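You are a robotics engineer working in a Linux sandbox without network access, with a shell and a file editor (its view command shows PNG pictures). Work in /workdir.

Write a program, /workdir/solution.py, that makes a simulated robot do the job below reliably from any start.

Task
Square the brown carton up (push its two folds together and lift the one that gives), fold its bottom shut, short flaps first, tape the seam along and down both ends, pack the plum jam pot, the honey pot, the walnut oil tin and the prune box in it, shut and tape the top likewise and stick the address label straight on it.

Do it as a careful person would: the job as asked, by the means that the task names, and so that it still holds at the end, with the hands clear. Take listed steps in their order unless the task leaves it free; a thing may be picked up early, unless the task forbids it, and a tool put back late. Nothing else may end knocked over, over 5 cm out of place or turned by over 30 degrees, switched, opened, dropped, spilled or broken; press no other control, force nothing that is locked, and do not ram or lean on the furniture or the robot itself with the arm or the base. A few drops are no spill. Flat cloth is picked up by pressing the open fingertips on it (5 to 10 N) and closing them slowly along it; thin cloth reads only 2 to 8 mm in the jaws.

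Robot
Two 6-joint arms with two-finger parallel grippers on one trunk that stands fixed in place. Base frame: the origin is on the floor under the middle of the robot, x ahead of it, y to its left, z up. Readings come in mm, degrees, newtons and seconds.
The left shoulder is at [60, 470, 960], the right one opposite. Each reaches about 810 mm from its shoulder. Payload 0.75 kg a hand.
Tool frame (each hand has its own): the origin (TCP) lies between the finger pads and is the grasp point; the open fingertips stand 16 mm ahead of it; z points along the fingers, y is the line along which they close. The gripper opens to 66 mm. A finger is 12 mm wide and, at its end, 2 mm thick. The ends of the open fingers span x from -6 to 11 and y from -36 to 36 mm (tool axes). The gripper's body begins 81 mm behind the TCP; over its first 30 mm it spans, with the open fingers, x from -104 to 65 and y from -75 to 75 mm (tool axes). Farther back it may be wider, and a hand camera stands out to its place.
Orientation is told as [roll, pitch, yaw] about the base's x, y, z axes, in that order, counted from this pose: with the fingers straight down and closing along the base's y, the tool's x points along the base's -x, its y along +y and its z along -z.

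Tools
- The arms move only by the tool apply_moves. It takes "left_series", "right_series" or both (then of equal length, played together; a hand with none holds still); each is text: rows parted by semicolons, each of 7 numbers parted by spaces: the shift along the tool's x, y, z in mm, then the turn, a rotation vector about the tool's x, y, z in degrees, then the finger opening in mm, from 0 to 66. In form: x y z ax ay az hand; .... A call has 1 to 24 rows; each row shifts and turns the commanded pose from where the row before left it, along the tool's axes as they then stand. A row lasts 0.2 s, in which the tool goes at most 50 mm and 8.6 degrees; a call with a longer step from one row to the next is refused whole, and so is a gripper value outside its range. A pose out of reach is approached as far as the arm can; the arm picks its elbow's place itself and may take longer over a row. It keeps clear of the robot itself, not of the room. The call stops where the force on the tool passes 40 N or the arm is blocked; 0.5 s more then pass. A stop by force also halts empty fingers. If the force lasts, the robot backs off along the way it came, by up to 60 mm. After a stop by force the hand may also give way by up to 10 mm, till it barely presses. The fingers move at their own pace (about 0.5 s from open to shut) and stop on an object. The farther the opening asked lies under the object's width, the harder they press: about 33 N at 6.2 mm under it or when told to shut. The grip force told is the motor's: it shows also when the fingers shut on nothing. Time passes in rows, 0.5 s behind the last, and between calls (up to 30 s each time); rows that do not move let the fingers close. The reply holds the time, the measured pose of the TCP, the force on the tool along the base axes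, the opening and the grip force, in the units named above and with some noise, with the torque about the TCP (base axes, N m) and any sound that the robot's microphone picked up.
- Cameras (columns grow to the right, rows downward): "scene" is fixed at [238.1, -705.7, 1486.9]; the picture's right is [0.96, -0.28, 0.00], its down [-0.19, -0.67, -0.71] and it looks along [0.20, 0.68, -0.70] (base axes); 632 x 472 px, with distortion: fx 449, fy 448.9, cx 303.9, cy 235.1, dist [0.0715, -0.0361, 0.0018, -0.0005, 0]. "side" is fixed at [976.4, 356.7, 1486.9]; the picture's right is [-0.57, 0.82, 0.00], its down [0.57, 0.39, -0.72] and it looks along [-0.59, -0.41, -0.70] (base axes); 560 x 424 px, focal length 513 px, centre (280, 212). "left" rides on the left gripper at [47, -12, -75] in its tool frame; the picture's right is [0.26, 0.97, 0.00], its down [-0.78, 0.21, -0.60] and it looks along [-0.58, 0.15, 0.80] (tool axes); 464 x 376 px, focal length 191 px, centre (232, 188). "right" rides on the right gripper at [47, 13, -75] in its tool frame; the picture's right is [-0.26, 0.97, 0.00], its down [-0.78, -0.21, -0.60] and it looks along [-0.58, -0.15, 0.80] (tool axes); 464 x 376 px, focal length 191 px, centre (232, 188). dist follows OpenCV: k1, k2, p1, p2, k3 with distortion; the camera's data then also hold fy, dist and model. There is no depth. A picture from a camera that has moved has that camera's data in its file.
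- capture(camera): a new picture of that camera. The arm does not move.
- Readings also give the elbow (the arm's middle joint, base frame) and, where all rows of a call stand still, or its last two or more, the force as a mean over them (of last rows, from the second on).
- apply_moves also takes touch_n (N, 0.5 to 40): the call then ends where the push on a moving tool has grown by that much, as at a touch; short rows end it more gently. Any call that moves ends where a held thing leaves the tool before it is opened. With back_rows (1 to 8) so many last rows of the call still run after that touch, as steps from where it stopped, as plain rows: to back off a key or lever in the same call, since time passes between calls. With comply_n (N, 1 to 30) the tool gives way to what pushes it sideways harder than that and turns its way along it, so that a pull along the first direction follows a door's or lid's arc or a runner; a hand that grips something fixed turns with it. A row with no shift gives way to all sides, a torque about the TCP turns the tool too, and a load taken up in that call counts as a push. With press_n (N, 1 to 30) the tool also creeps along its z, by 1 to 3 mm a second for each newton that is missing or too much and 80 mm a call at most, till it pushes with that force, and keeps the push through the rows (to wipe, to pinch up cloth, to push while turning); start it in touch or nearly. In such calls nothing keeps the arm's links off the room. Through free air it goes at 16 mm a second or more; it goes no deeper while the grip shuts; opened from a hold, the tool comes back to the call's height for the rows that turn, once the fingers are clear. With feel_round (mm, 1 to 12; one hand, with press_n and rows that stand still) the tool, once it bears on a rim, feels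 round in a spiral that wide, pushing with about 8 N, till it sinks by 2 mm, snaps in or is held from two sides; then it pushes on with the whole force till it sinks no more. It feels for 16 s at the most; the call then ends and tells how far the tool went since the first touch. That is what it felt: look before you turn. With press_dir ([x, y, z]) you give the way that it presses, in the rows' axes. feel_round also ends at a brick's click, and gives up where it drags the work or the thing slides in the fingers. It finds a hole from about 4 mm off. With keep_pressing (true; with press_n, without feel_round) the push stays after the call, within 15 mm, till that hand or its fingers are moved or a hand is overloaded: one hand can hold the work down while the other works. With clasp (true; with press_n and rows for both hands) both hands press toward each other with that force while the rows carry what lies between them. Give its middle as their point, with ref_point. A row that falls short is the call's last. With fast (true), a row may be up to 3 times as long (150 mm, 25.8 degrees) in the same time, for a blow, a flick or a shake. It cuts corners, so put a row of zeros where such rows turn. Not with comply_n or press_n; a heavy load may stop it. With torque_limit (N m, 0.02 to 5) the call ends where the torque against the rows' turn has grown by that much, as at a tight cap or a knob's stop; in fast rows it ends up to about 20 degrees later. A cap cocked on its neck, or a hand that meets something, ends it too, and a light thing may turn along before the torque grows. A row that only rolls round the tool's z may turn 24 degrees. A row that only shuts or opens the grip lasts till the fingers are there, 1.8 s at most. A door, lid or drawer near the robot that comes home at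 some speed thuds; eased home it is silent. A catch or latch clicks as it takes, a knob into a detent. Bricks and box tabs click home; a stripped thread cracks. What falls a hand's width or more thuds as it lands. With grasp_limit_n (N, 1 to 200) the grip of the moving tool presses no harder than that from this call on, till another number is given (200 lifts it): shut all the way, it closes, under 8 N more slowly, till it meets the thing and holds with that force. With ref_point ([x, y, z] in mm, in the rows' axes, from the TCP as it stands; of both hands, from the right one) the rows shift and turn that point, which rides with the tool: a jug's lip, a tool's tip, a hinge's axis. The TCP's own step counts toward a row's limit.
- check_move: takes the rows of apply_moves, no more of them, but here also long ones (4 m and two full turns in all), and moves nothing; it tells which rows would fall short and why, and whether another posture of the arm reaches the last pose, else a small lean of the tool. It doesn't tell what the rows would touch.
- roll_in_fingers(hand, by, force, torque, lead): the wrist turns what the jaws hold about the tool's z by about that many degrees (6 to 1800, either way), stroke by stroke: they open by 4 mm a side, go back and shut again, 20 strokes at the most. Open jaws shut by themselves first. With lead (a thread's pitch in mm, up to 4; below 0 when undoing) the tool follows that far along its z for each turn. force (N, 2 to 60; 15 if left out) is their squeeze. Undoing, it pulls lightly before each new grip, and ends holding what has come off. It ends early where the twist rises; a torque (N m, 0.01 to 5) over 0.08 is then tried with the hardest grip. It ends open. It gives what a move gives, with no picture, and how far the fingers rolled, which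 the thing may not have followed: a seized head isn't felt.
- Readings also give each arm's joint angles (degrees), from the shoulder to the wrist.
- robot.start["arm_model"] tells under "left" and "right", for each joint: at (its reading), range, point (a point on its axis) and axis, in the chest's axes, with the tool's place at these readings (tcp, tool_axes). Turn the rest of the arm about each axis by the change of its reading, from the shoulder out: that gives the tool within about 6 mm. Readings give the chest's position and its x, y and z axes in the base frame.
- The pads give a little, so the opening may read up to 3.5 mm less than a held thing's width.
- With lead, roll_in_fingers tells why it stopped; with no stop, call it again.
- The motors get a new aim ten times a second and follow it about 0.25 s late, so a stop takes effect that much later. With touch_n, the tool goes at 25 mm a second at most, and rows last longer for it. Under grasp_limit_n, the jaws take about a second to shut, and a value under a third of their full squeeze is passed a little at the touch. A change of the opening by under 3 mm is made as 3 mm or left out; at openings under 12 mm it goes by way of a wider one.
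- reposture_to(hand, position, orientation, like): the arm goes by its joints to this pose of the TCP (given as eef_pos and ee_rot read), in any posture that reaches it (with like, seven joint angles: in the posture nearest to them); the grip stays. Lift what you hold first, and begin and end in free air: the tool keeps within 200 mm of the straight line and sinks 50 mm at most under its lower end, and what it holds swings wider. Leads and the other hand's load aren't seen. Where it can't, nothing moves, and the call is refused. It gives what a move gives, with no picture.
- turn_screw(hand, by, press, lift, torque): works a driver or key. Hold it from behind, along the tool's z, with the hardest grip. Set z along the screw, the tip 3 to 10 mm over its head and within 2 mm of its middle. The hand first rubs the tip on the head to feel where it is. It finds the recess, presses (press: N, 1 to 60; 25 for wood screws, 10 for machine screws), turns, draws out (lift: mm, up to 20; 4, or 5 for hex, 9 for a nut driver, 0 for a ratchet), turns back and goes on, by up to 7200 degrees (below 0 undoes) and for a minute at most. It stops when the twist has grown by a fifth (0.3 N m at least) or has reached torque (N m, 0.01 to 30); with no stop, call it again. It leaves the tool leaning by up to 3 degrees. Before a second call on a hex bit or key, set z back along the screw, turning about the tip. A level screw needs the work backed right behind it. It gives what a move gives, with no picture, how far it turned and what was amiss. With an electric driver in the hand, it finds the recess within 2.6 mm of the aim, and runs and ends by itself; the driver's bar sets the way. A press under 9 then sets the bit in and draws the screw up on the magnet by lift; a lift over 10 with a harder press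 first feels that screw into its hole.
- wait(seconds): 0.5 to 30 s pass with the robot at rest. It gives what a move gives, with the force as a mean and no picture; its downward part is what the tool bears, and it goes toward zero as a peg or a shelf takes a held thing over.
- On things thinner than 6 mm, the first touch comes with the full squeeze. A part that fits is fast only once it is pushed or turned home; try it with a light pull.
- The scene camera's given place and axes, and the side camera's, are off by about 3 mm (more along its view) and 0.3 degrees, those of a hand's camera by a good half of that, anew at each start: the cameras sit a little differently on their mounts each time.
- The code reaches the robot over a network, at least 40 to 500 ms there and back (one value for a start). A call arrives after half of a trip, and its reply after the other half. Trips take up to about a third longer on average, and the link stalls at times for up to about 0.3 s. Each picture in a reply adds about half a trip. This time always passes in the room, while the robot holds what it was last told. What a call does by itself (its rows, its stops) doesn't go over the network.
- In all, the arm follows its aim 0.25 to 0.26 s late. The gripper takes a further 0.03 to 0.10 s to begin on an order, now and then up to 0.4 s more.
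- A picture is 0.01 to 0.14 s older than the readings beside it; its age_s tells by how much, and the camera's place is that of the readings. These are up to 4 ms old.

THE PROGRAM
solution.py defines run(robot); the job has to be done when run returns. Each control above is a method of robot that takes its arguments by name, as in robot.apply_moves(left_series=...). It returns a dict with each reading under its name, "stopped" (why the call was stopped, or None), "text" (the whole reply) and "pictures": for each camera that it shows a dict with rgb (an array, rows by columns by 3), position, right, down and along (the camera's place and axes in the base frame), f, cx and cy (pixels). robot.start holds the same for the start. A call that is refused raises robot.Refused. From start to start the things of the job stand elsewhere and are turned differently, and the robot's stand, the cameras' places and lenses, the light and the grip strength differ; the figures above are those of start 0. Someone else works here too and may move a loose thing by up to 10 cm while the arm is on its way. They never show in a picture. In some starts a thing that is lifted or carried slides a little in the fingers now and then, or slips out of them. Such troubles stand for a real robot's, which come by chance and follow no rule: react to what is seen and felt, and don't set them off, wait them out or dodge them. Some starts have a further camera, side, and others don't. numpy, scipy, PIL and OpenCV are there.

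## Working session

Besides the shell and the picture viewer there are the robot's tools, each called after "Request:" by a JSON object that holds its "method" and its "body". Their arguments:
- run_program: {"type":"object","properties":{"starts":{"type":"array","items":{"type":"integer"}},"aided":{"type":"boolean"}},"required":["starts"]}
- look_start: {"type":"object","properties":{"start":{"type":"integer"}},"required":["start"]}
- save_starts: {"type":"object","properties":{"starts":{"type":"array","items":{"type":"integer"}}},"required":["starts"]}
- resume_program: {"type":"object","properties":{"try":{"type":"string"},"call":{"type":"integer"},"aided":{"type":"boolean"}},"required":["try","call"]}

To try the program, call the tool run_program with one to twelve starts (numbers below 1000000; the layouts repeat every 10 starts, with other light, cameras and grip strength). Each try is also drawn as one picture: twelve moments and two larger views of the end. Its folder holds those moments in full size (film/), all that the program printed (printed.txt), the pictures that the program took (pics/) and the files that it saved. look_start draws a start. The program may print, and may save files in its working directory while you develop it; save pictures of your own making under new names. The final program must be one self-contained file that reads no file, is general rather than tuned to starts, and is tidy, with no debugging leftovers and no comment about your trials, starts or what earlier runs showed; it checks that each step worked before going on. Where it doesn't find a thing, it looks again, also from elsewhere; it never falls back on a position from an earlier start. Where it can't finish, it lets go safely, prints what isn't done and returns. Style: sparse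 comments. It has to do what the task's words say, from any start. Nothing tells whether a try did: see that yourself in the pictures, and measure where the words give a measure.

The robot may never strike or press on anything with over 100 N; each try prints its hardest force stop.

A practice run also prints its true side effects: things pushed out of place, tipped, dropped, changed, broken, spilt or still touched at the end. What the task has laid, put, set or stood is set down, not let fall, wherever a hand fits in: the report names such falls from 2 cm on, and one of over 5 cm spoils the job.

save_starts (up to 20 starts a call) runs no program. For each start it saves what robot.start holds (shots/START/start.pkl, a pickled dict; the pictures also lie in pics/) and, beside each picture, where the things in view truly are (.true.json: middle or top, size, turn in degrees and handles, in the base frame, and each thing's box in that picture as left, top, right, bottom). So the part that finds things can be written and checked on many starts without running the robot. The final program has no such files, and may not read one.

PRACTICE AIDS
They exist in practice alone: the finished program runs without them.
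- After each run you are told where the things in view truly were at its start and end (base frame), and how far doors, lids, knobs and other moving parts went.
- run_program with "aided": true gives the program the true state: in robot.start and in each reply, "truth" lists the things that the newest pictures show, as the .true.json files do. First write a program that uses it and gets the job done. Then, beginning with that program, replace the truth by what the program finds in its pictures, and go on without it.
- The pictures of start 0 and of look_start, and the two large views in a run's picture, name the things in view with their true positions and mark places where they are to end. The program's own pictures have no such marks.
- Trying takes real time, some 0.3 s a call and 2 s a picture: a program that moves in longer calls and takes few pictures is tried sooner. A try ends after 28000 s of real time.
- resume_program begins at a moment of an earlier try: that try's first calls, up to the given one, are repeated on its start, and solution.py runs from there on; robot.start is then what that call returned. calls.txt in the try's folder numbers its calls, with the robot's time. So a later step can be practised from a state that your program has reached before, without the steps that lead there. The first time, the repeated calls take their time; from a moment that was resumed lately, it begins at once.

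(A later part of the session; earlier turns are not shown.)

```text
truly, at the end (base frame, mm): brown carton middle [454.0, 38.0, 742.0], turned -85.0 degrees; plum jam pot middle [418.0, 238.0, 771.0], turned 26.0 degrees; honey pot middle [361.0, 328.0, 771.0], turned -90.0 degrees; walnut oil tin middle [554.0, 285.0, 770.0], turned -103.0 degrees; prune box middle [463.0, 385.0, 760.0], turned 128.0 degrees; address label middle [432.0, -349.0, 815.0], turned -84.0 degrees; brown carton back bottom flap middle [382.0, -39.0, 905.0], turned to -44.3 degrees (shut 90.0, open 0.0); brown carton back wall middle [460.0, -32.0, 878.0], turned to 118.0 degrees (shut 90.0, open 0.0); brown carton right bottom flap middle [382.0, -118.0, 808.0], turned to -4.7 degrees (shut 90.0, open 0.0); brown carton right wall middle [466.0, -109.0, 809.0], turned to 62.0 degrees (shut 90.0, open 0.0); brown carton back top flap middle [549.0, -25.0, 878.0], turned to -0.7 degrees (shut 90.0, open 0.0); brown carton left bottom flap middle [363.0, 107.0, 811.0], turned to 0.0 degrees (shut 90.0, open 0.0); brown carton left wall middle [448.0, 114.0, 811.0], turned to 62.0 degrees (shut 90.0, open 0.0); brown carton right top flap middle [551.0, -101.0, 809.0], turned to 1.2 degrees (shut 90.0, open 0.0); brown carton left top flap middle [532.0, 122.0, 811.0], turned to -1.3 degrees (shut 90.0, open 0.0); brown carton front bottom flap middle [365.0, 30.0, 742.0], turned to -0.2 degrees (shut 90.0, open 0.0)
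truly, parts that move: brown carton back bottom flap turns from 90 (shut) to 0 (open) degrees: 0 at the start, -94.2 to 0 on the way, -44.3 at the end; brown carton back wall turns from 90 (shut) to 0 (open) degrees: 178 at the start, 59.7 to 178 on the way, 118 at the end; brown carton right bottom flap turns from 90 (shut) to 0 (open) degrees: -0 at the start, -18.5 to -0 on the way, -4.7 at the end; brown carton right wall turns from 90 (shut) to 0 (open) degrees: 2 at the start, 2 to 120.3 on the way, 62 at the end; brown carton front bottom flap turns from 90 (shut) to 0 (open) degrees: 0 at the start, -6.6 to 4.6 on the way, -0.2 at the end; brown carton left bottom flap turns from 90 (shut) to 0 (open) degrees: 0 at the start, 0 to 0 on the way, 0 at the end; brown carton back top flap turns from 90 (shut) to 0 (open) degrees: 0 at the start, -2.6 to 0 on the way, -0.7 at the end; brown carton left wall turns from 90 (shut) to 0 (open) degrees: 2 at the start, 2 to 120.3 on the way, 62 at the end
FAILED square the carton up at 323: Failure('the carton does not open')

start 46: the program ran to its end; ended at 519 s after 334 calls; force stops 0; side effects: none; picture: runs/086_start46/film.png
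truly, at the start (base frame, mm): brown carton middle [437.0, 58.0, 742.0], turned -84.0 degrees; plum jam pot middle [438.0, 317.0, 771.0], turned -175.0 degrees; brown carton inside top [392.0, 54.0, 818.0], turned -84.0 degrees; honey pot middle [326.0, 291.0, 771.0], turned -158.0 degrees; walnut oil tin middle [502.0, 234.0, 770.0], turned -131.0 degrees; prune box middle [528.0, 382.0, 760.0], turned 49.0 degrees; address label middle [413.0, -366.0, 815.0], turned -73.0 degrees; brown carton back bottom flap middle [364.0, -100.0, 751.0], turned to 0.0 degrees (shut 90.0, open 0.0); brown carton back wall middle [453.0, -91.0, 751.0], turned to 178.0 degrees (shut 90.0, open 0.0); brown carton front bottom flap middle [348.0, 49.0, 742.0], turned to 0.0 degrees (shut 90.0, open 0.0); brown carton left bottom flap middle [348.0, 84.0, 748.0], turned to 0.0 degrees (shut 90.0, open 0.0); brown carton left wall middle [433.0, 93.0, 748.0], turned to 2.0 degrees (shut 90.0, open 0.0); brown carton back top flap middle [541.0, -81.0, 751.0], turned to 0.0 degrees (shut 90.0, open 0.0); brown carton front top flap middle [525.0, 68.0, 742.0], turned to 0.0 degrees (shut 90.0, open 0.0); brown carton left top flap middle [517.0, 102.0, 748.0], turned to 0.0 degrees (shut 90.0, open 0.0); label feeder middle [438.0, -358.0, 777.0], turned -73.0 degrees
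truly, at the end (base frame, mm): brown carton middle [457.0, 37.0, 742.0], turned -85.0 degrees; plum jam pot middle [438.0, 317.0, 771.0], turned -175.0 degrees; brown carton inside top [413.0, 34.0, 819.0], turned -85.0 degrees; honey pot middle [326.0, 291.0, 771.0], turned -158.0 degrees; walnut oil tin middle [502.0, 240.0, 770.0], turned -128.0 degrees; prune box middle [528.0, 382.0, 760.0], turned 49.0 degrees; address label middle [413.0, -366.0, 815.0], turned -73.0 degrees; brown carton back bottom flap middle [385.0, -42.0, 902.0], turned to -42.8 degrees (shut 90.0, open 0.0); brown carton back wall middle [463.0, -36.0, 876.0], turned to 119.4 degrees (shut 90.0, open 0.0); brown carton right bottom flap middle [385.0, -121.0, 806.0], turned to -6.3 degrees (shut 90.0, open 0.0); brown carton right wall middle [470.0, -111.0, 808.0], turned to 60.6 degrees (shut 90.0, open 0.0); brown carton back top flap middle [552.0, -29.0, 877.0], turned to -0.8 degrees (shut 90.0, open 0.0); brown carton left bottom flap middle [366.0, 105.0, 810.0], turned to 0.0 degrees (shut 90.0, open 0.0); brown carton left wall middle [451.0, 112.0, 810.0], turned to 60.6 degrees (shut 90.0, open 0.0); brown carton right top flap middle [554.0, -103.0, 808.0], turned to 1.0 degrees (shut 90.0, open 0.0); brown carton left top flap middle [536.0, 120.0, 810.0], turned to -1.3 degrees (shut 90.0, open 0.0)
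truly, parts that move: brown carton back bottom flap turns from 90 (shut) to 0 (open) degrees: 0 at the start, -93.7 to 0 on the way, -42.8 at the end; brown carton back wall turns from 90 (shut) to 0 (open) degrees: 178 at the start, 60.2 to 178 on the way, 119.4 at the end; brown carton front bottom flap turns from 90 (shut) to 0 (open) degrees: 0 at the start, -1.5 to 4.2 on the way, -0.3 at the end; brown carton left bottom flap turns from 90 (shut) to 0 (open) degrees: 0 at the start, 0 to 0 on the way, 0 at the end; brown carton left wall turns from 90 (shut) to 0 (open) degrees: 2 at the start, 2 to 119.8 on the way, 60.6 at the end; brown carton back top flap turns from 90 (shut) to 0 (open) degrees: 0 at the start, -1.3 to 0 on the way, -0.8 at the end; brown carton front top flap turns from 90 (shut) to 0 (open) degrees: 0 at the start, 0 to 6.1 on the way, 1.7 at the end; brown carton left top flap turns from 90 (shut) to 0 (open) degrees: 0 at the start, -1.4 to 0 on the way, -1.3 at the end
FAILED square the carton up at 326: Failure('the carton does not open')

start 47: the program ran to its end; ended at 266 s after 183 calls; force stops 1, the hardest at 40 N; side effects: pk carton front bottom is still touched; pk carton left bottom is still touched; picture: runs/086_start47/film.png
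truly, at the start (base frame, mm): brown carton middle [475.0, -4.0, 742.0], turned -83.0 degrees; plum jam pot middle [358.0, 233.0, 771.0], turned -127.0 degrees; brown carton inside top [431.0, -9.0, 818.0], turned -83.0 degrees; honey pot middle [412.0, 340.0, 771.0], turned 138.0 degrees; walnut oil tin middle [478.0, 235.0, 770.0], turned -14.0 degrees; prune box middle [559.0, 338.0, 760.0], turned -125.0 degrees; address label middle [496.0, -357.0, 815.0], turned -87.0 degrees; brown carton back bottom flap middle [404.0, -163.0, 751.0], turned to 0.0 degrees (shut 90.0, open 0.0); brown carton front bottom flap middle [387.0, -15.0, 742.0], turned to 0.0 degrees (shut 90.0, open 0.0); brown carton left bottom flap middle [386.0, 21.0, 748.0], turned to 0.0 degrees (shut 90.0, open 0.0); brown carton back wall middle [493.0, -153.0, 751.0], turned to 178.0 degrees (shut 90.0, open 0.0); brown carton left wall middle [471.0, 31.0, 748.0], turned to 2.0 degrees (shut 90.0, open 0.0); red tape gun middle [689.0, 220.0, 769.0], turned -89.0 degrees; brown carton back top flap middle [581.0, -142.0, 751.0], turned to 0.0 degrees (shut 90.0, open 0.0); brown carton front top flap middle [563.0, 7.0, 742.0], turned to 0.0 degrees (shut 90.0, open 0.0); brown carton left top flap middle [555.0, 41.0, 748.0], turned to 0.0 degrees (shut 90.0, open 0.0)
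truly, at the end (base frame, mm): brown carton middle [295.0, 206.0, 957.0], turned -87.0 degrees; plum jam pot middle [323.0, 240.0, 771.0], turned -125.0 degrees; brown carton inside top [330.0, 196.0, 1038.0], turned -87.0 degrees; honey pot middle [412.0, 340.0, 771.0], turned 138.0 degrees; walnut oil tin middle [460.0, 300.0, 770.0], turned -12.0 degrees; prune box middle [559.0, 338.0, 760.0], turned -125.0 degrees; address label middle [496.0, -357.0, 815.0], turned -87.0 degrees; brown carton front bottom flap middle [229.0, 196.0, 1009.0], turned to -34.6 degrees (shut 90.0, open 0.0); brown carton right bottom flap middle [264.0, 11.0, 1005.0], turned to -10.3 degrees (shut 90.0, open 0.0); brown carton back bottom flap middle [288.0, 48.0, 1036.0], turned to -7.6 degrees (shut 90.0, open 0.0); brown carton left bottom flap middle [257.0, 230.0, 1040.0], turned to 8.1 degrees (shut 90.0, open 0.0); brown carton left wall middle [312.0, 243.0, 977.0], turned to 15.3 degrees (shut 90.0, open 0.0); brown carton back wall middle [337.0, 61.0, 963.0], turned to 164.7 degrees (shut 90.0, open 0.0); brown carton right wall middle [320.0, 24.0, 943.0], turned to 15.3 degrees (shut 90.0, open 0.0); brown carton front top flap middle [349.0, 219.0, 888.0], turned to 1.2 degrees (shut 90.0, open 0.0); brown carton left top flap middle [364.0, 255.0, 910.0], turned to -1.2 degrees (shut 90.0, open 0.0)
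truly, parts that move: brown carton back bottom flap turns from 90 (shut) to 0 (open) degrees: 0 at the start, -93.2 to 5.3 on the way, -7.6 at the end; brown carton front bottom flap turns from 90 (shut) to 0 (open) degrees: 0 at the start, -36.9 to 4 on the way, -34.6 at the end; brown carton left bottom flap turns from 90 (shut) to 0 (open) degrees: 0 at the start, 0 to 13.7 on the way, 8.1 at the end; brown carton back wall turns from 90 (shut) to 0 (open) degrees: 178 at the start, 59.2 to 178 on the way, 164.7 at the end; brown carton left wall turns from 90 (shut) to 0 (open) degrees: 2 at the start, 2 to 120.8 on the way, 15.3 at the end; brown carton back top flap turns from 90 (shut) to 0 (open) degrees: 0 at the start, -2.1 to 0 on the way, -1.2 at the end; brown carton front top flap turns from 90 (shut) to 0 (open) degrees: 0 at the start, 0 to 6 on the way, 1.2 at the end; brown carton left top flap turns from 90 (shut) to 0 (open) degrees: 0 at the start, -2 to 0 on the way, -1.2 at the end
FAILED square the carton up at 171: Failure('the left arm was stopped on its way')

start 48: the program ran to its end; ended at 1265 s after 860 calls; force stops 2, the hardest at 40 N; side effects: pk gun is still touched; picture: runs/086_start48/film.png
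truly, at the start (base frame, mm): brown carton middle [411.0, 33.0, 742.0], turned -90.0 degrees; plum jam pot middle [374.0, 249.0, 771.0], turned 139.0 degrees; brown carton inside top [367.0, 33.0, 818.0], turned -90.0 degrees; honey pot middle [379.0, 347.0, 771.0], turned -51.0 degrees; walnut oil tin middle [469.0, 249.0, 770.0], turned 35.0 degrees; prune box middle [576.0, 292.0, 760.0], turned 17.0 degrees; address label middle [518.0, -339.0, 815.0], turned -107.0 degrees; brown carton back bottom flap middle [323.0, -117.0, 751.0], turned to 0.0 degrees (shut 90.0, open 0.0); brown carton front bottom flap middle [323.0, 33.0, 742.0], turned to 0.0 degrees (shut 90.0, open 0.0); brown carton back wall middle [412.0, -116.0, 751.0], turned to 178.0 degrees (shut 90.0, open 0.0); brown carton left bottom flap middle [326.0, 68.0, 748.0], turned to 0.0 degrees (shut 90.0, open 0.0); brown carton left wall middle [411.0, 69.0, 748.0], turned to 2.0 degrees (shut 90.0, open 0.0); brown carton back top flap middle [501.0, -116.0, 751.0], turned to 0.0 degrees (shut 90.0, open 0.0); brown carton front top flap middle [500.0, 34.0, 742.0], turned to 0.0 degrees (shut 90.0, open 0.0); brown carton left top flap middle [496.0, 69.0, 748.0], turned to 0.0 degrees (shut 90.0, open 0.0); label feeder middle [543.0, -347.0, 777.0], turned -107.0 degrees
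truly, at the end (base frame, mm): brown carton middle [457.0, -73.0, 792.0], turned -131.0 degrees; address label middle [518.0, -339.0, 815.0], turned -107.0 degrees; brown carton front top flap middle [428.0, -48.0, 843.0], turned to 90.3 degrees (shut 90.0, open 0.0); brown carton left top flap middle [446.0, 30.0, 839.0], turned to 90.0 degrees (shut 90.0, open 0.0); brown carton back top flap middle [366.0, -2.0, 843.0], turned to 90.3 degrees (shut 90.0, open 0.0); brown carton right top flap middle [348.0, -79.0, 839.0], turned to 90.0 degrees (shut 90.0, open 0.0); brown carton left wall middle [470.0, 60.0, 792.0], turned to 87.4 degrees (shut 90.0, open 0.0); brown carton back wall middle [337.0, 23.0, 792.0], turned to 92.6 degrees (shut 90.0, open 0.0); brown carton right wall middle [324.0, -109.0, 792.0], turned to 87.4 degrees (shut 90.0, open 0.0); red tape gun middle [288.0, -154.0, 809.0], turned -21.0 degrees; label feeder middle [543.0, -347.0, 777.0], turned -107.0 degrees; leaflet middle [778.0, -236.0, 873.0], turned -94.0 degrees
truly, parts that move: brown carton back bottom flap turns from 90 (shut) to 0 (open) degrees: 0 at the start, -91.4 to 90.3 on the way, 89.9 at the end; brown carton front bottom flap turns from 90 (shut) to 0 (open) degrees: 0 at the start, -70.5 to 90.3 on the way, 90 at the end; brown carton back wall turns from 90 (shut) to 0 (open) degrees: 178 at the start, 45 to 178 on the way, 92.6 at the end; brown carton left bottom flap turns from 90 (shut) to 0 (open) degrees: 0 at the start, -0.1 to 110 on the way, 89.7 at the end; brown carton left wall turns from 90 (shut) to 0 (open) degrees: 2 at the start, 2 to 135 on the way, 87.4 at the end; brown carton back top flap turns from 90 (shut) to 0 (open) degrees: 0 at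 the start, -75.2 to 90.3 on the way, 90.3 at the end; brown carton front top flap turns from 90 (shut) to 0 (open) degrees: 0 at the start, -79.7 to 90.3 on the way, 90.3 at the end; brown carton left top flap turns from 90 (shut) to 0 (open) degrees: 0 at the start, -78.3 to 112.5 on the way, 90 at the end
FAILED tape the top at 852: Failure('the left arm was stopped on its way')

start 49: the program ran to its end; ended at 305 s after 182 calls; force stops 1, the hardest at 40 N; side effects: pk carton front bottom is still touched; picture: runs/086_start49/film.png
truly, at the start (base frame, mm): brown carton middle [444.0, 6.0, 742.0], turned -82.0 degrees; plum jam pot middle [325.0, 234.0, 771.0], turned 32.0 degrees; brown carton inside top [400.0, 0.0, 818.0], turned -82.0 degrees; honey pot middle [423.0, 269.0, 771.0], turned -94.0 degrees; walnut oil tin middle [532.0, 248.0, 770.0], turned 94.0 degrees; prune box middle [423.0, 367.0, 760.0], turned -140.0 degrees; address label middle [530.0, -350.0, 815.0], turned -100.0 degrees; brown carton back bottom flap middle [378.0, -155.0, 751.0], turned to 0.0 degrees (shut 90.0, open 0.0); brown carton right bottom flap middle [387.0, -189.0, 744.0], turned to -0.0 degrees (shut 90.0, open 0.0); brown carton front bottom flap middle [356.0, -7.0, 742.0], turned to 0.0 degrees (shut 90.0, open 0.0); brown carton back wall middle [466.0, -142.0, 751.0], turned to 178.0 degrees (shut 90.0, open 0.0); brown carton left bottom flap middle [355.0, 29.0, 748.0], turned to 0.0 degrees (shut 90.0, open 0.0); brown carton right wall middle [471.0, -177.0, 744.0], turned to 2.0 degrees (shut 90.0, open 0.0); brown carton left wall middle [439.0, 41.0, 748.0], turned to 2.0 degrees (shut 90.0, open 0.0); brown carton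 back top flap middle [554.0, -129.0, 751.0], turned to 0.0 degrees (shut 90.0, open 0.0); brown carton front top flap middle [532.0, 19.0, 742.0], turned to 0.0 degrees (shut 90.0, open 0.0)
truly, at the end (base frame, mm): brown carton middle [304.0, 217.0, 972.0], turned -90.0 degrees; plum jam pot middle [325.0, 234.0, 771.0], turned 32.0 degrees; brown carton inside top [319.0, 200.0, 1058.0], turned -90.0 degrees; honey pot middle [357.0, 353.0, 765.0], turned -167.0 degrees; walnut oil tin middle [530.0, 262.0, 770.0], turned 78.0 degrees; prune box middle [423.0, 367.0, 760.0], turned -140.0 degrees; address label middle [530.0, -350.0, 815.0], turned -100.0 degrees; brown carton front bottom flap middle [228.0, 209.0, 1013.0], turned to -26.5 degrees (shut 90.0, open 0.0); brown carton right bottom flap middle [261.0, 26.0, 1016.0], turned to -6.3 degrees (shut 90.0, open 0.0); brown carton back bottom flap middle [290.0, 65.0, 1066.0], turned to -9.6 degrees (shut 90.0, open 0.0); brown carton left bottom flap middle [262.0, 243.0, 1061.0], turned to 8.4 degrees (shut 90.0, open 0.0); brown carton right wall middle [328.0, 38.0, 966.0], turned to 29.4 degrees (shut 90.0, open 0.0); brown carton left wall middle [330.0, 255.0, 1012.0], turned to 29.4 degrees (shut 90.0, open 0.0); brown carton back wall middle [354.0, 77.0, 1005.0], turned to 150.6 degrees (shut 90.0, open 0.0); brown carton front top flap middle [372.0, 228.0, 917.0], turned to 1.1 degrees (shut 90.0, open 0.0); brown carton left top flap middle [395.0, 266.0, 958.0], turned to -0.8 degrees (shut 90.0, open 0.0)
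truly, parts that move: brown carton back bottom flap turns from 90 (shut) to 0 (open) degrees: 0 at the start, -93.5 to 5.5 on the way, -9.6 at the end; brown carton right bottom flap turns from 90 (shut) to 0 (open) degrees: -0 at the start, -17.7 to -0 on the way, -6.3 at the end; brown carton front bottom flap turns from 90 (shut) to 0 (open) degrees: 0 at the start, -40.7 to 4.4 on the way, -26.5 at the end; brown carton back wall turns from 90 (shut) to 0 (open) degrees: 178 at the start, 58.8 to 178 on the way, 150.6 at the end; brown carton left bottom flap turns from 90 (shut) to 0 (open) degrees: 0 at the start, 0 to 15.8 on the way, 8.4 at the end; brown carton right wall turns from 90 (shut) to 0 (open) degrees: 2 at the start, 2 to 121.2 on the way, 29.4 at the end; brown carton left wall turns from 90 (shut) to 0 (open) degrees: 2 at the start, 2 to 121.2 on the way, 29.4 at the end; brown carton back top flap turns from 90 (shut) to 0 (open) degrees: 0 at the start, -2.5 to 0 on the way, -1.1 at the end
FAILED square the carton up at 172: Failure('the left arm was stopped on its way')

start 53: the program ran to its end; ended at 268 s after 178 calls; force stops 1, the hardest at 40 N; side effects: pk jam broken; spilled 67 ml or g; pk carton back bottom is still touched; pk carton front bottom is still touched; something was spilt; picture: runs/086_start53/film.png
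truly, at the start (base frame, mm): brown carton middle [473.0, 35.0, 742.0], turned -90.0 degrees; plum jam pot middle [407.0, 255.0, 771.0], turned -152.0 degrees; brown carton inside top [428.0, 35.0, 818.0], turned -90.0 degrees; honey pot middle [384.0, 364.0, 771.0], turned 133.0 degrees; walnut oil tin middle [505.0, 248.0, 770.0], turned 145.0 degrees; prune box middle [498.0, 345.0, 760.0], turned 54.0 degrees; address label middle [410.0, -340.0, 815.0], turned -90.0 degrees; brown carton back bottom flap middle [384.0, -115.0, 751.0], turned to 0.0 degrees (shut 90.0, open 0.0); brown carton left bottom flap middle [388.0, 70.0, 748.0], turned to 0.0 degrees (shut 90.0, open 0.0); brown carton right bottom flap middle [388.0, -150.0, 744.0], turned to -0.0 degrees (shut 90.0, open 0.0); brown carton back wall middle [473.0, -115.0, 751.0], turned to 178.0 degrees (shut 90.0, open 0.0); brown carton left wall middle [473.0, 70.0, 748.0], turned to 2.0 degrees (shut 90.0, open 0.0); brown carton front bottom flap middle [384.0, 35.0, 742.0], turned to 0.0 degrees (shut 90.0, open 0.0); brown carton right wall middle [473.0, -150.0, 744.0], turned to 2.0 degrees (shut 90.0, open 0.0); brown carton left top flap middle [558.0, 70.0, 748.0], turned to 0.0 degrees (shut 90.0, open 0.0); brown carton back top flap middle [562.0, -115.0, 751.0], turned to 0.0 degrees (shut 90.0, open 0.0)
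truly, at the end (base frame, mm): brown carton middle [298.0, 209.0, 979.0], turned -90.0 degrees; plum jam pot middle [-5437.0, 12075.0, -59987.0], turned 53.0 degrees; brown carton inside top [314.0, 194.0, 1065.0], turned -90.0 degrees; honey pot middle [384.0, 364.0, 771.0], turned 133.0 degrees; walnut oil tin middle [479.0, 291.0, 770.0], turned 88.0 degrees; prune box middle [499.0, 347.0, 760.0], turned 57.0 degrees; address label middle [410.0, -340.0, 815.0], turned -90.0 degrees; brown carton front bottom flap middle [222.0, 201.0, 1020.0], turned to -27.3 degrees (shut 90.0, open 0.0); brown carton right bottom flap middle [254.0, 18.0, 1024.0], turned to -9.0 degrees (shut 90.0, open 0.0); brown carton back bottom flap middle [282.0, 58.0, 1071.0], turned to -7.0 degrees (shut 90.0, open 0.0); brown carton left bottom flap middle [255.0, 236.0, 1065.0], turned to 8.7 degrees (shut 90.0, open 0.0); brown carton right wall middle [321.0, 29.0, 975.0], turned to 27.6 degrees (shut 90.0, open 0.0); brown carton back wall middle [346.0, 68.0, 1012.0], turned to 152.4 degrees (shut 90.0, open 0.0); brown carton left wall middle [323.0, 248.0, 1016.0], turned to 27.6 degrees (shut 90.0, open 0.0); brown carton front top flap middle [366.0, 219.0, 923.0], turned to 1.0 degrees (shut 90.0, open 0.0); brown carton right top flap middle [387.0, 40.0, 921.0], turned to 1.1 degrees (shut 90.0, open 0.0)
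truly, parts that move: brown carton back bottom flap turns from 90 (shut) to 0 (open) degrees: 0 at the start, -90.5 to 5.8 on the way, -7 at the end; brown carton left bottom flap turns from 90 (shut) to 0 (open) degrees: 0 at the start, -0.1 to 19.3 on the way, 8.7 at the end; brown carton right bottom flap turns from 90 (shut) to 0 (open) degrees: -0 at the start, -22.5 to 0.6 on the way, -9 at the end; brown carton back wall turns from 90 (shut) to 0 (open) degrees: 178 at the start, 60.6 to 178 on the way, 152.4 at the end; brown carton left wall turns from 90 (shut) to 0 (open) degrees: 2 at the start, 2 to 119.4 on the way, 27.6 at the end; brown carton front bottom flap turns from 90 (shut) to 0 (open) degrees: 0 at the start, -42.1 to 5.1 on the way, -27.3 at the end; brown carton right wall turns from 90 (shut) to 0 (open) degrees: 2 at the start, 2 to 119.4 on the way, 27.6 at the end; brown carton left top flap turns from 90 (shut) to 0 (open) degrees: 0 at the start, -2.6 to 0 on the way, -1 at the end
hard pin
FAILED square the carton up at 168: Failure('the left arm was stopped on its way')

start 54: the program ran to its end; ended at 291 s after 179 calls; force stops 1, the hardest at 40 N; side effects: pk carton back bottom is still touched; pk carton front bottom is still touched; picture: runs/086_start54/film.png
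truly, at the start (base frame, mm): brown carton middle [473.0, 35.0, 742.0], turned -90.0 degrees; plum jam pot middle [413.0, 262.0, 771.0], turned 138.0 degrees; brown carton inside top [428.0, 35.0, 818.0], turned -90.0 degrees; honey pot middle [371.0, 371.0, 771.0], turned 111.0 degrees; walnut oil tin middle [539.0, 235.0, 770.0], turned -114.0 degrees; prune box middle [555.0, 368.0, 760.0], turned -115.0 degrees; address label middle [410.0, -340.0, 815.0], turned -90.0 degrees; brown carton back bottom flap middle [384.0, -115.0, 751.0], turned to 0.0 degrees (shut 90.0, open 0.0); brown carton front bottom flap middle [384.0, 35.0, 742.0], turned to 0.0 degrees (shut 90.0, open 0.0); brown carton left bottom flap middle [388.0, 70.0, 748.0], turned to 0.0 degrees (shut 90.0, open 0.0); brown carton right bottom flap middle [388.0, -150.0, 744.0], turned to -0.0 degrees (shut 90.0, open 0.0); brown carton left wall middle [473.0, 70.0, 748.0], turned to 2.0 degrees (shut 90.0, open 0.0); brown carton back wall middle [473.0, -115.0, 751.0], turned to 178.0 degrees (shut 90.0, open 0.0); red tape gun middle [677.0, 211.0, 769.0], turned -90.0 degrees; brown carton right wall middle [473.0, -150.0, 744.0], turned to 2.0 degrees (shut 90.0, open 0.0); brown carton left top flap middle [558.0, 70.0, 748.0], turned to 0.0 degrees (shut 90.0, open 0.0)
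truly, at the end (base frame, mm): brown carton middle [302.0, 206.0, 978.0], turned -93.0 degrees; plum jam pot middle [342.0, 300.0, 765.0], turned 26.0 degrees; brown carton inside top [317.0, 187.0, 1063.0], turned -93.0 degrees; honey pot middle [371.0, 374.0, 771.0], turned 112.0 degrees; walnut oil tin middle [539.0, 235.0, 770.0], turned -114.0 degrees; prune box middle [555.0, 368.0, 760.0], turned -115.0 degrees; address label middle [410.0, -340.0, 815.0], turned -90.0 degrees; brown carton front bottom flap middle [225.0, 201.0, 1017.0], turned to -30.0 degrees (shut 90.0, open 0.0); brown carton right bottom flap middle [251.0, 17.0, 1019.0], turned to -6.8 degrees (shut 90.0, open 0.0); brown carton back bottom flap middle [283.0, 54.0, 1070.0], turned to -9.3 degrees (shut 90.0, open 0.0); brown carton left bottom flap middle [262.0, 233.0, 1068.0], turned to 7.9 degrees (shut 90.0, open 0.0); brown carton right wall middle [318.0, 27.0, 969.0], turned to 30.0 degrees (shut 90.0, open 0.0); brown carton left wall middle [330.0, 243.0, 1018.0], turned to 30.0 degrees (shut 90.0, open 0.0); brown carton back wall middle [347.0, 64.0, 1009.0], turned to 150.0 degrees (shut 90.0, open 0.0); brown carton front top flap middle [370.0, 215.0, 922.0], turned to 1.0 degrees (shut 90.0, open 0.0); brown carton left top flap middle [396.0, 252.0, 964.0], turned to -1.1 degrees (shut 90.0, open 0.0)
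truly, parts that move: brown carton back bottom flap turns from 90 (shut) to 0 (open) degrees: 0 at the start, -91.7 to 8.4 on the way, -9.3 at the end; brown carton front bottom flap turns from 90 (shut) to 0 (open) degrees: 0 at the start, -46.8 to 5.5 on the way, -30 at the end; brown carton left bottom flap turns from 90 (shut) to 0 (open) degrees: 0 at the start, 0 to 17.1 on the way, 7.9 at the end; brown carton right bottom flap turns from 90 (shut) to 0 (open) degrees: -0 at the start, -17 to -0 on the way, -6.8 at the end; brown carton left wall turns from 90 (shut) to 0 (open) degrees: 2 at the start, 2 to 121.4 on the way, 30 at the end; brown carton back wall turns from 90 (shut) to 0 (open) degrees: 178 at the start, 58.6 to 178 on the way, 150 at the end; brown carton right wall turns from 90 (shut) to 0 (open) degrees: 2 at the start, 2 to 121.4 on the way, 30 at the end; brown carton left top flap turns from 90 (shut) to 0 (open) degrees: 0 at the start, -1.1 to 0 on the way, -1.1 at the end
hard pin
FAILED square the carton up at 169: Failure('the left arm was stopped on its way')
```

```bash
cd /workdir; for s in 40 41 42 43 44 45 46 47 48 49; do echo == $s; grep -A1 "^L.*open_sleeve\|^AGAIN.*open_sleeve" runs/086_start$s/dev.txt | grep -v "^--" | paste - - | head -4 | sed 's/  */ /g' | cut -c1-200; done
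```

```text
== 40
L135 open_sleeve:115 q0.59 n126 err[0.0, -1.0, -4.4] yaw0.4 tilt2 sh-0.4 worst11 BAD	 p[472.7 -46. 750.8] az90.4 up[1.0, 0.01, -0.04] sh2 bb=-47
L166 open_sleeve:126 q0.36/0.38 n91 err[15.9, -19.6, -18.0] yaw-0.4 tilt12 sh9.3 {'bb': -13, 'rb': 4} worst68 BAD	 p[456.2 17. 830.2] az91.1 up[0.98, 0.02, -0.21] sh57 bb=-37 rb=-4
L174 open_sleeve:128 q0.32/0.32 n91 err[14.8, -18.1, -16.0] yaw-0.4 tilt11 sh9.3 {'bb': -12, 'rb': 4} worst62 BAD	 p[457.3 15.5 828.3] az91.0 up[0.98, 0.02, -0.19] sh57 ft=2 bb=-38 rb=-4
AGAIN182 open_sleeve:131 q0.67 n193 err[-0.1, -0.3, 0.0] yaw0.2 tilt0 sh0.0 {'rb': 4} worst5 	 p[454.9 8.1 808.4] az95.8 up[0.99, 0.1, 0.0] sh60 bb=-44 rb=-4
== 41
L138 open_sleeve:115 q0.60 n145 err[0.6, 1.0, -7.4] yaw-0.1 tilt3 sh-0.6 {'bb': -8} worst17 BAD	 p[472.4 -45. 753.8] az90.3 up[1.0, 0.01, -0.06] sh3 bb=-46
L169 open_sleeve:126 q0.31/0.33 n71 err[17.6, -21.8, -19.6] yaw-1.0 tilt13 sh9.2 {'bb': -13, 'rb': 5} worst73 BAD	 p[455.3 22.3 831.9] az91.0 up[0.97, 0.02, -0.23] sh57 bb=-37 rb=-5
L177 open_sleeve:128 q0.33/0.32 n92 err[16.2, -19.9, -17.8] yaw-1.0 tilt12 sh9.2 {'bb': -13, 'rb': 5} worst68 BAD	 p[456.7 20.4 830.1] az90.9 up[0.98, 0.02, -0.21] sh57 ft=2 bb=-37 rb=-5
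AGAIN185 open_sleeve:131 q0.74 n235 err[-0.6, 0.3, 0.4] yaw0.4 tilt0 sh0.5 {'rb': 5} worst6 	 p[455. 13. 809.] az96.4 up[0.99, 0.11, -0.0] sh61 bb=-43 rb=-5
== 42
L135 open_sleeve:115 q0.63 n127 err[1.5, 0.7, -5.8] yaw-0.8 tilt3 sh-0.5 {'bb': -5} worst15 BAD	 p[472.7 -46.2 752.1] az90.4 up[1.0, 0.01, -0.05] sh2 bb=-46
L166 open_sleeve:126 q0.23/0.30 n68 err[45.9, -48.2, -22.4] yaw-2.9 tilt21 sh21.4 {'ft': -5, 'fb': 7, 'bb': -18, 'rb': 4} worst129 BAD	 p[428.6 47.3 834.7] az92.0 up[0.93, 0.05, -0.36] sh45 ft=5 fb=-7
== 43
L136 open_sleeve:115 q0.68 n156 err[1.1, -0.5, -2.7] yaw0.1 tilt2 sh-0.3 worst7 	 p[469.9 -47.7 749.1] az90.0 up[1.0, 0.0, -0.03] sh2 bb=-48
L167 open_sleeve:126 q0.21/0.25 n57 err[45.2, -48.0, -22.7] yaw-2.1 tilt21 sh21.4 {'fb': 7, 'bb': -18, 'rb': 4} worst129 BAD	 p[425.7 44.3 835. ] az91.7 up[0.93, 0.04, -0.36] sh45 fb=-7 bb=-32 rb=-4
== 44
L139 open_sleeve:115 q0.66 n159 err[-0.9, 0.6, -3.2] yaw-0.1 tilt2 sh-0.3 worst8 	 p[472.2 -47.5 749.6] az89.9 up[1.0, -0.0, -0.03] sh2 bb=-47
L170 open_sleeve:126 q0.37/0.35 n74 err[15.1, -19.9, -16.4] yaw-0.5 tilt12 sh9.9 {'bb': -12, 'rb': 6} worst66 BAD	 p[456.3 17.5 828.7] az90.2 up[0.98, 0.01, -0.2] sh56 bb=-38 rb=-6
L178 open_sleeve:128 q0.34/0.38 n108 err[14.3, -18.5, -14.3] yaw-0.4 tilt11 sh9.8 {'bb': -11, 'rb': 6} worst61 BAD	 p[457.1 16.1 826.6] az90.1 up[0.98, 0.01, -0.19] sh56 ft=2 bb=-39 rb=-6
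AGAIN186 open_sleeve:131 q0.73 n234 err[-1.2, -0.3, 0.2] yaw0.4 tilt0 sh0.5 {'rb': 6} worst8 	 p[455.1 10.5 809. ] az94.9 up[1.0, 0.08, -0.0] sh60 bb=-43 rb=-6
== 45
L139 open_sleeve:115 q0.58 n140 err[0.7, -0.6, -4.5] yaw0.3 tilt2 sh-0.5 {'bb': -5} worst10 BAD	 p[472.3 -46.3 750.9] az90.3 up[1.0, 0.01, -0.04] sh2 bb=-47
L170 open_sleeve:126 q0.36/0.28 n72 err[14.6, -15.6, -17.0] yaw-0.9 tilt11 sh7.0 {'bb': -11, 'rb': 6} worst60 BAD	 p[457.9 13.1 829.2] az91.4 up[0.98, 0.03, -0.19] sh59 bb=-39 rb=-6
L179 open_sleeve:128 q0.34/0.33 n96 err[14.0, -14.2, -15.0] yaw-0.9 tilt10 sh7.0 {'bb': -11, 'rb': 6} worst55 BAD	 p[458.6 11.8 827.2] az91.4 up[0.98, 0.03, -0.17] sh59 ft=2 bb=-39 rb=-6
AGAIN187 open_sleeve:131 q0.65 n212 err[-0.5, -0.8, 0.1] yaw0.5 tilt0 sh0.3 {'rb': 6} worst7 	 p[453.5 5.8 810. ] az95.2 up[1.0, 0.09, -0.0] sh62 bb=-44 rb=-6
== 46
L142 open_sleeve:115 q0.60 n137 err[-0.4, -1.4, -4.7] yaw0.4 tilt3 sh-0.3 worst12 BAD	 p[472.3 -46.5 751. ] az90.2 up[1.0, 0.0, -0.04] sh2 bb=-46
L174 open_sleeve:126 q0.30/0.30 n79 err[16.2, -20.4, -18.5] yaw-0.8 tilt13 sh10.2 {'bb': -13, 'rb': 5} worst71 BAD	 p[455.2 16.9 830.7] az91.3 up[0.97, 0.03, -0.22] sh56 bb=-37 rb=-5
L182 open_sleeve:128 q0.34/0.34 n96 err[15.2, -18.9, -16.7] yaw-0.7 tilt12 sh10.1 {'bb': -13, 'rb': 5} worst66 BAD	 p[456.2 15.5 828.9] az91.2 up[0.98, 0.02, -0.21] sh56 ft=2 bb=-37 rb=-5
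AGAIN190 open_sleeve:131 q0.72 n238 err[0.1, -0.2, 0.1] yaw0.0 tilt0 sh0.2 {'rb': 5} worst7 	 p[454.9 8.8 808.6] az96.6 up[0.99, 0.11, -0.0] sh60 bb=-43 rb=-5
== 47
L138 open_sleeve:115 q0.59 n121 err[1.3, 0.5, -5.3] yaw-0.1 tilt3 sh-0.4 worst13 BAD	 p[472.1 -45.1 751.7] az90.6 up[1.0, 0.01, -0.05] sh2 bb=-46
L169 open_sleeve:126 q0.21/0.26 n50 err[45.9, -49.5, -22.2] yaw-2.4 tilt21 sh21.3 {'ft': -5, 'fb': 7, 'bb': -18, 'rb': 5} worst129 BAD	 p[427.1 49.3 834.5] az92.5 up[0.93, 0.06, -0.36] sh45 ft=5 fb=-7
== 48
L139 open_sleeve:115 q0.57 n117 err[0.7, -2.3, -5.4] yaw0.7 tilt3 sh-0.3 worst14 BAD	 p[471.7 -45.2 751.8] az90.2 up[1.0, 0.0, -0.05] sh2 bb=-46
L170 open_sleeve:126 q0.38/0.38 n95 err[14.1, -12.3, -22.8] yaw6.5 tilt12 sh0.4 {'bb': -21, 'rb': 6} worst64 BAD	 p[455.5 16.5 829.5] az91.6 up[0.98, 0.03, -0.2] sh57 bb=-38 rb=-6
L178 open_sleeve:128 q0.33/0.33 n92 err[9.6, -11.3, -20.5] yaw6.2 tilt11 sh0.9 {'bb': -21, 'rb': 6} worst58 BAD	 p[456.4 15.2 827.6] az91.6 up[0.98, 0.03, -0.19] sh57 ft=2 bb=-38 rb=-6
== 49
L139 open_sleeve:115 q0.66 n125 err[3.1, 1.2, -3.3] yaw-0.6 tilt2 sh-0.3 worst10 BAD	 p[471.2 -47. 749.7] az90.3 up[1.0, 0.0, -0.03] sh2 bb=-47
L170 open_sleeve:126 q0.25/0.30 n42 err[49.1, -48.4, -21.2] yaw-2.9 tilt21 sh21.3 {'ft': -5, 'fb': 6, 'bb': -18, 'rb': 5} worst129 BAD	 p[425.5 47.1 833.5] az92.2 up[0.93, 0.05, -0.35] sh45 ft=5 fb=-6
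```

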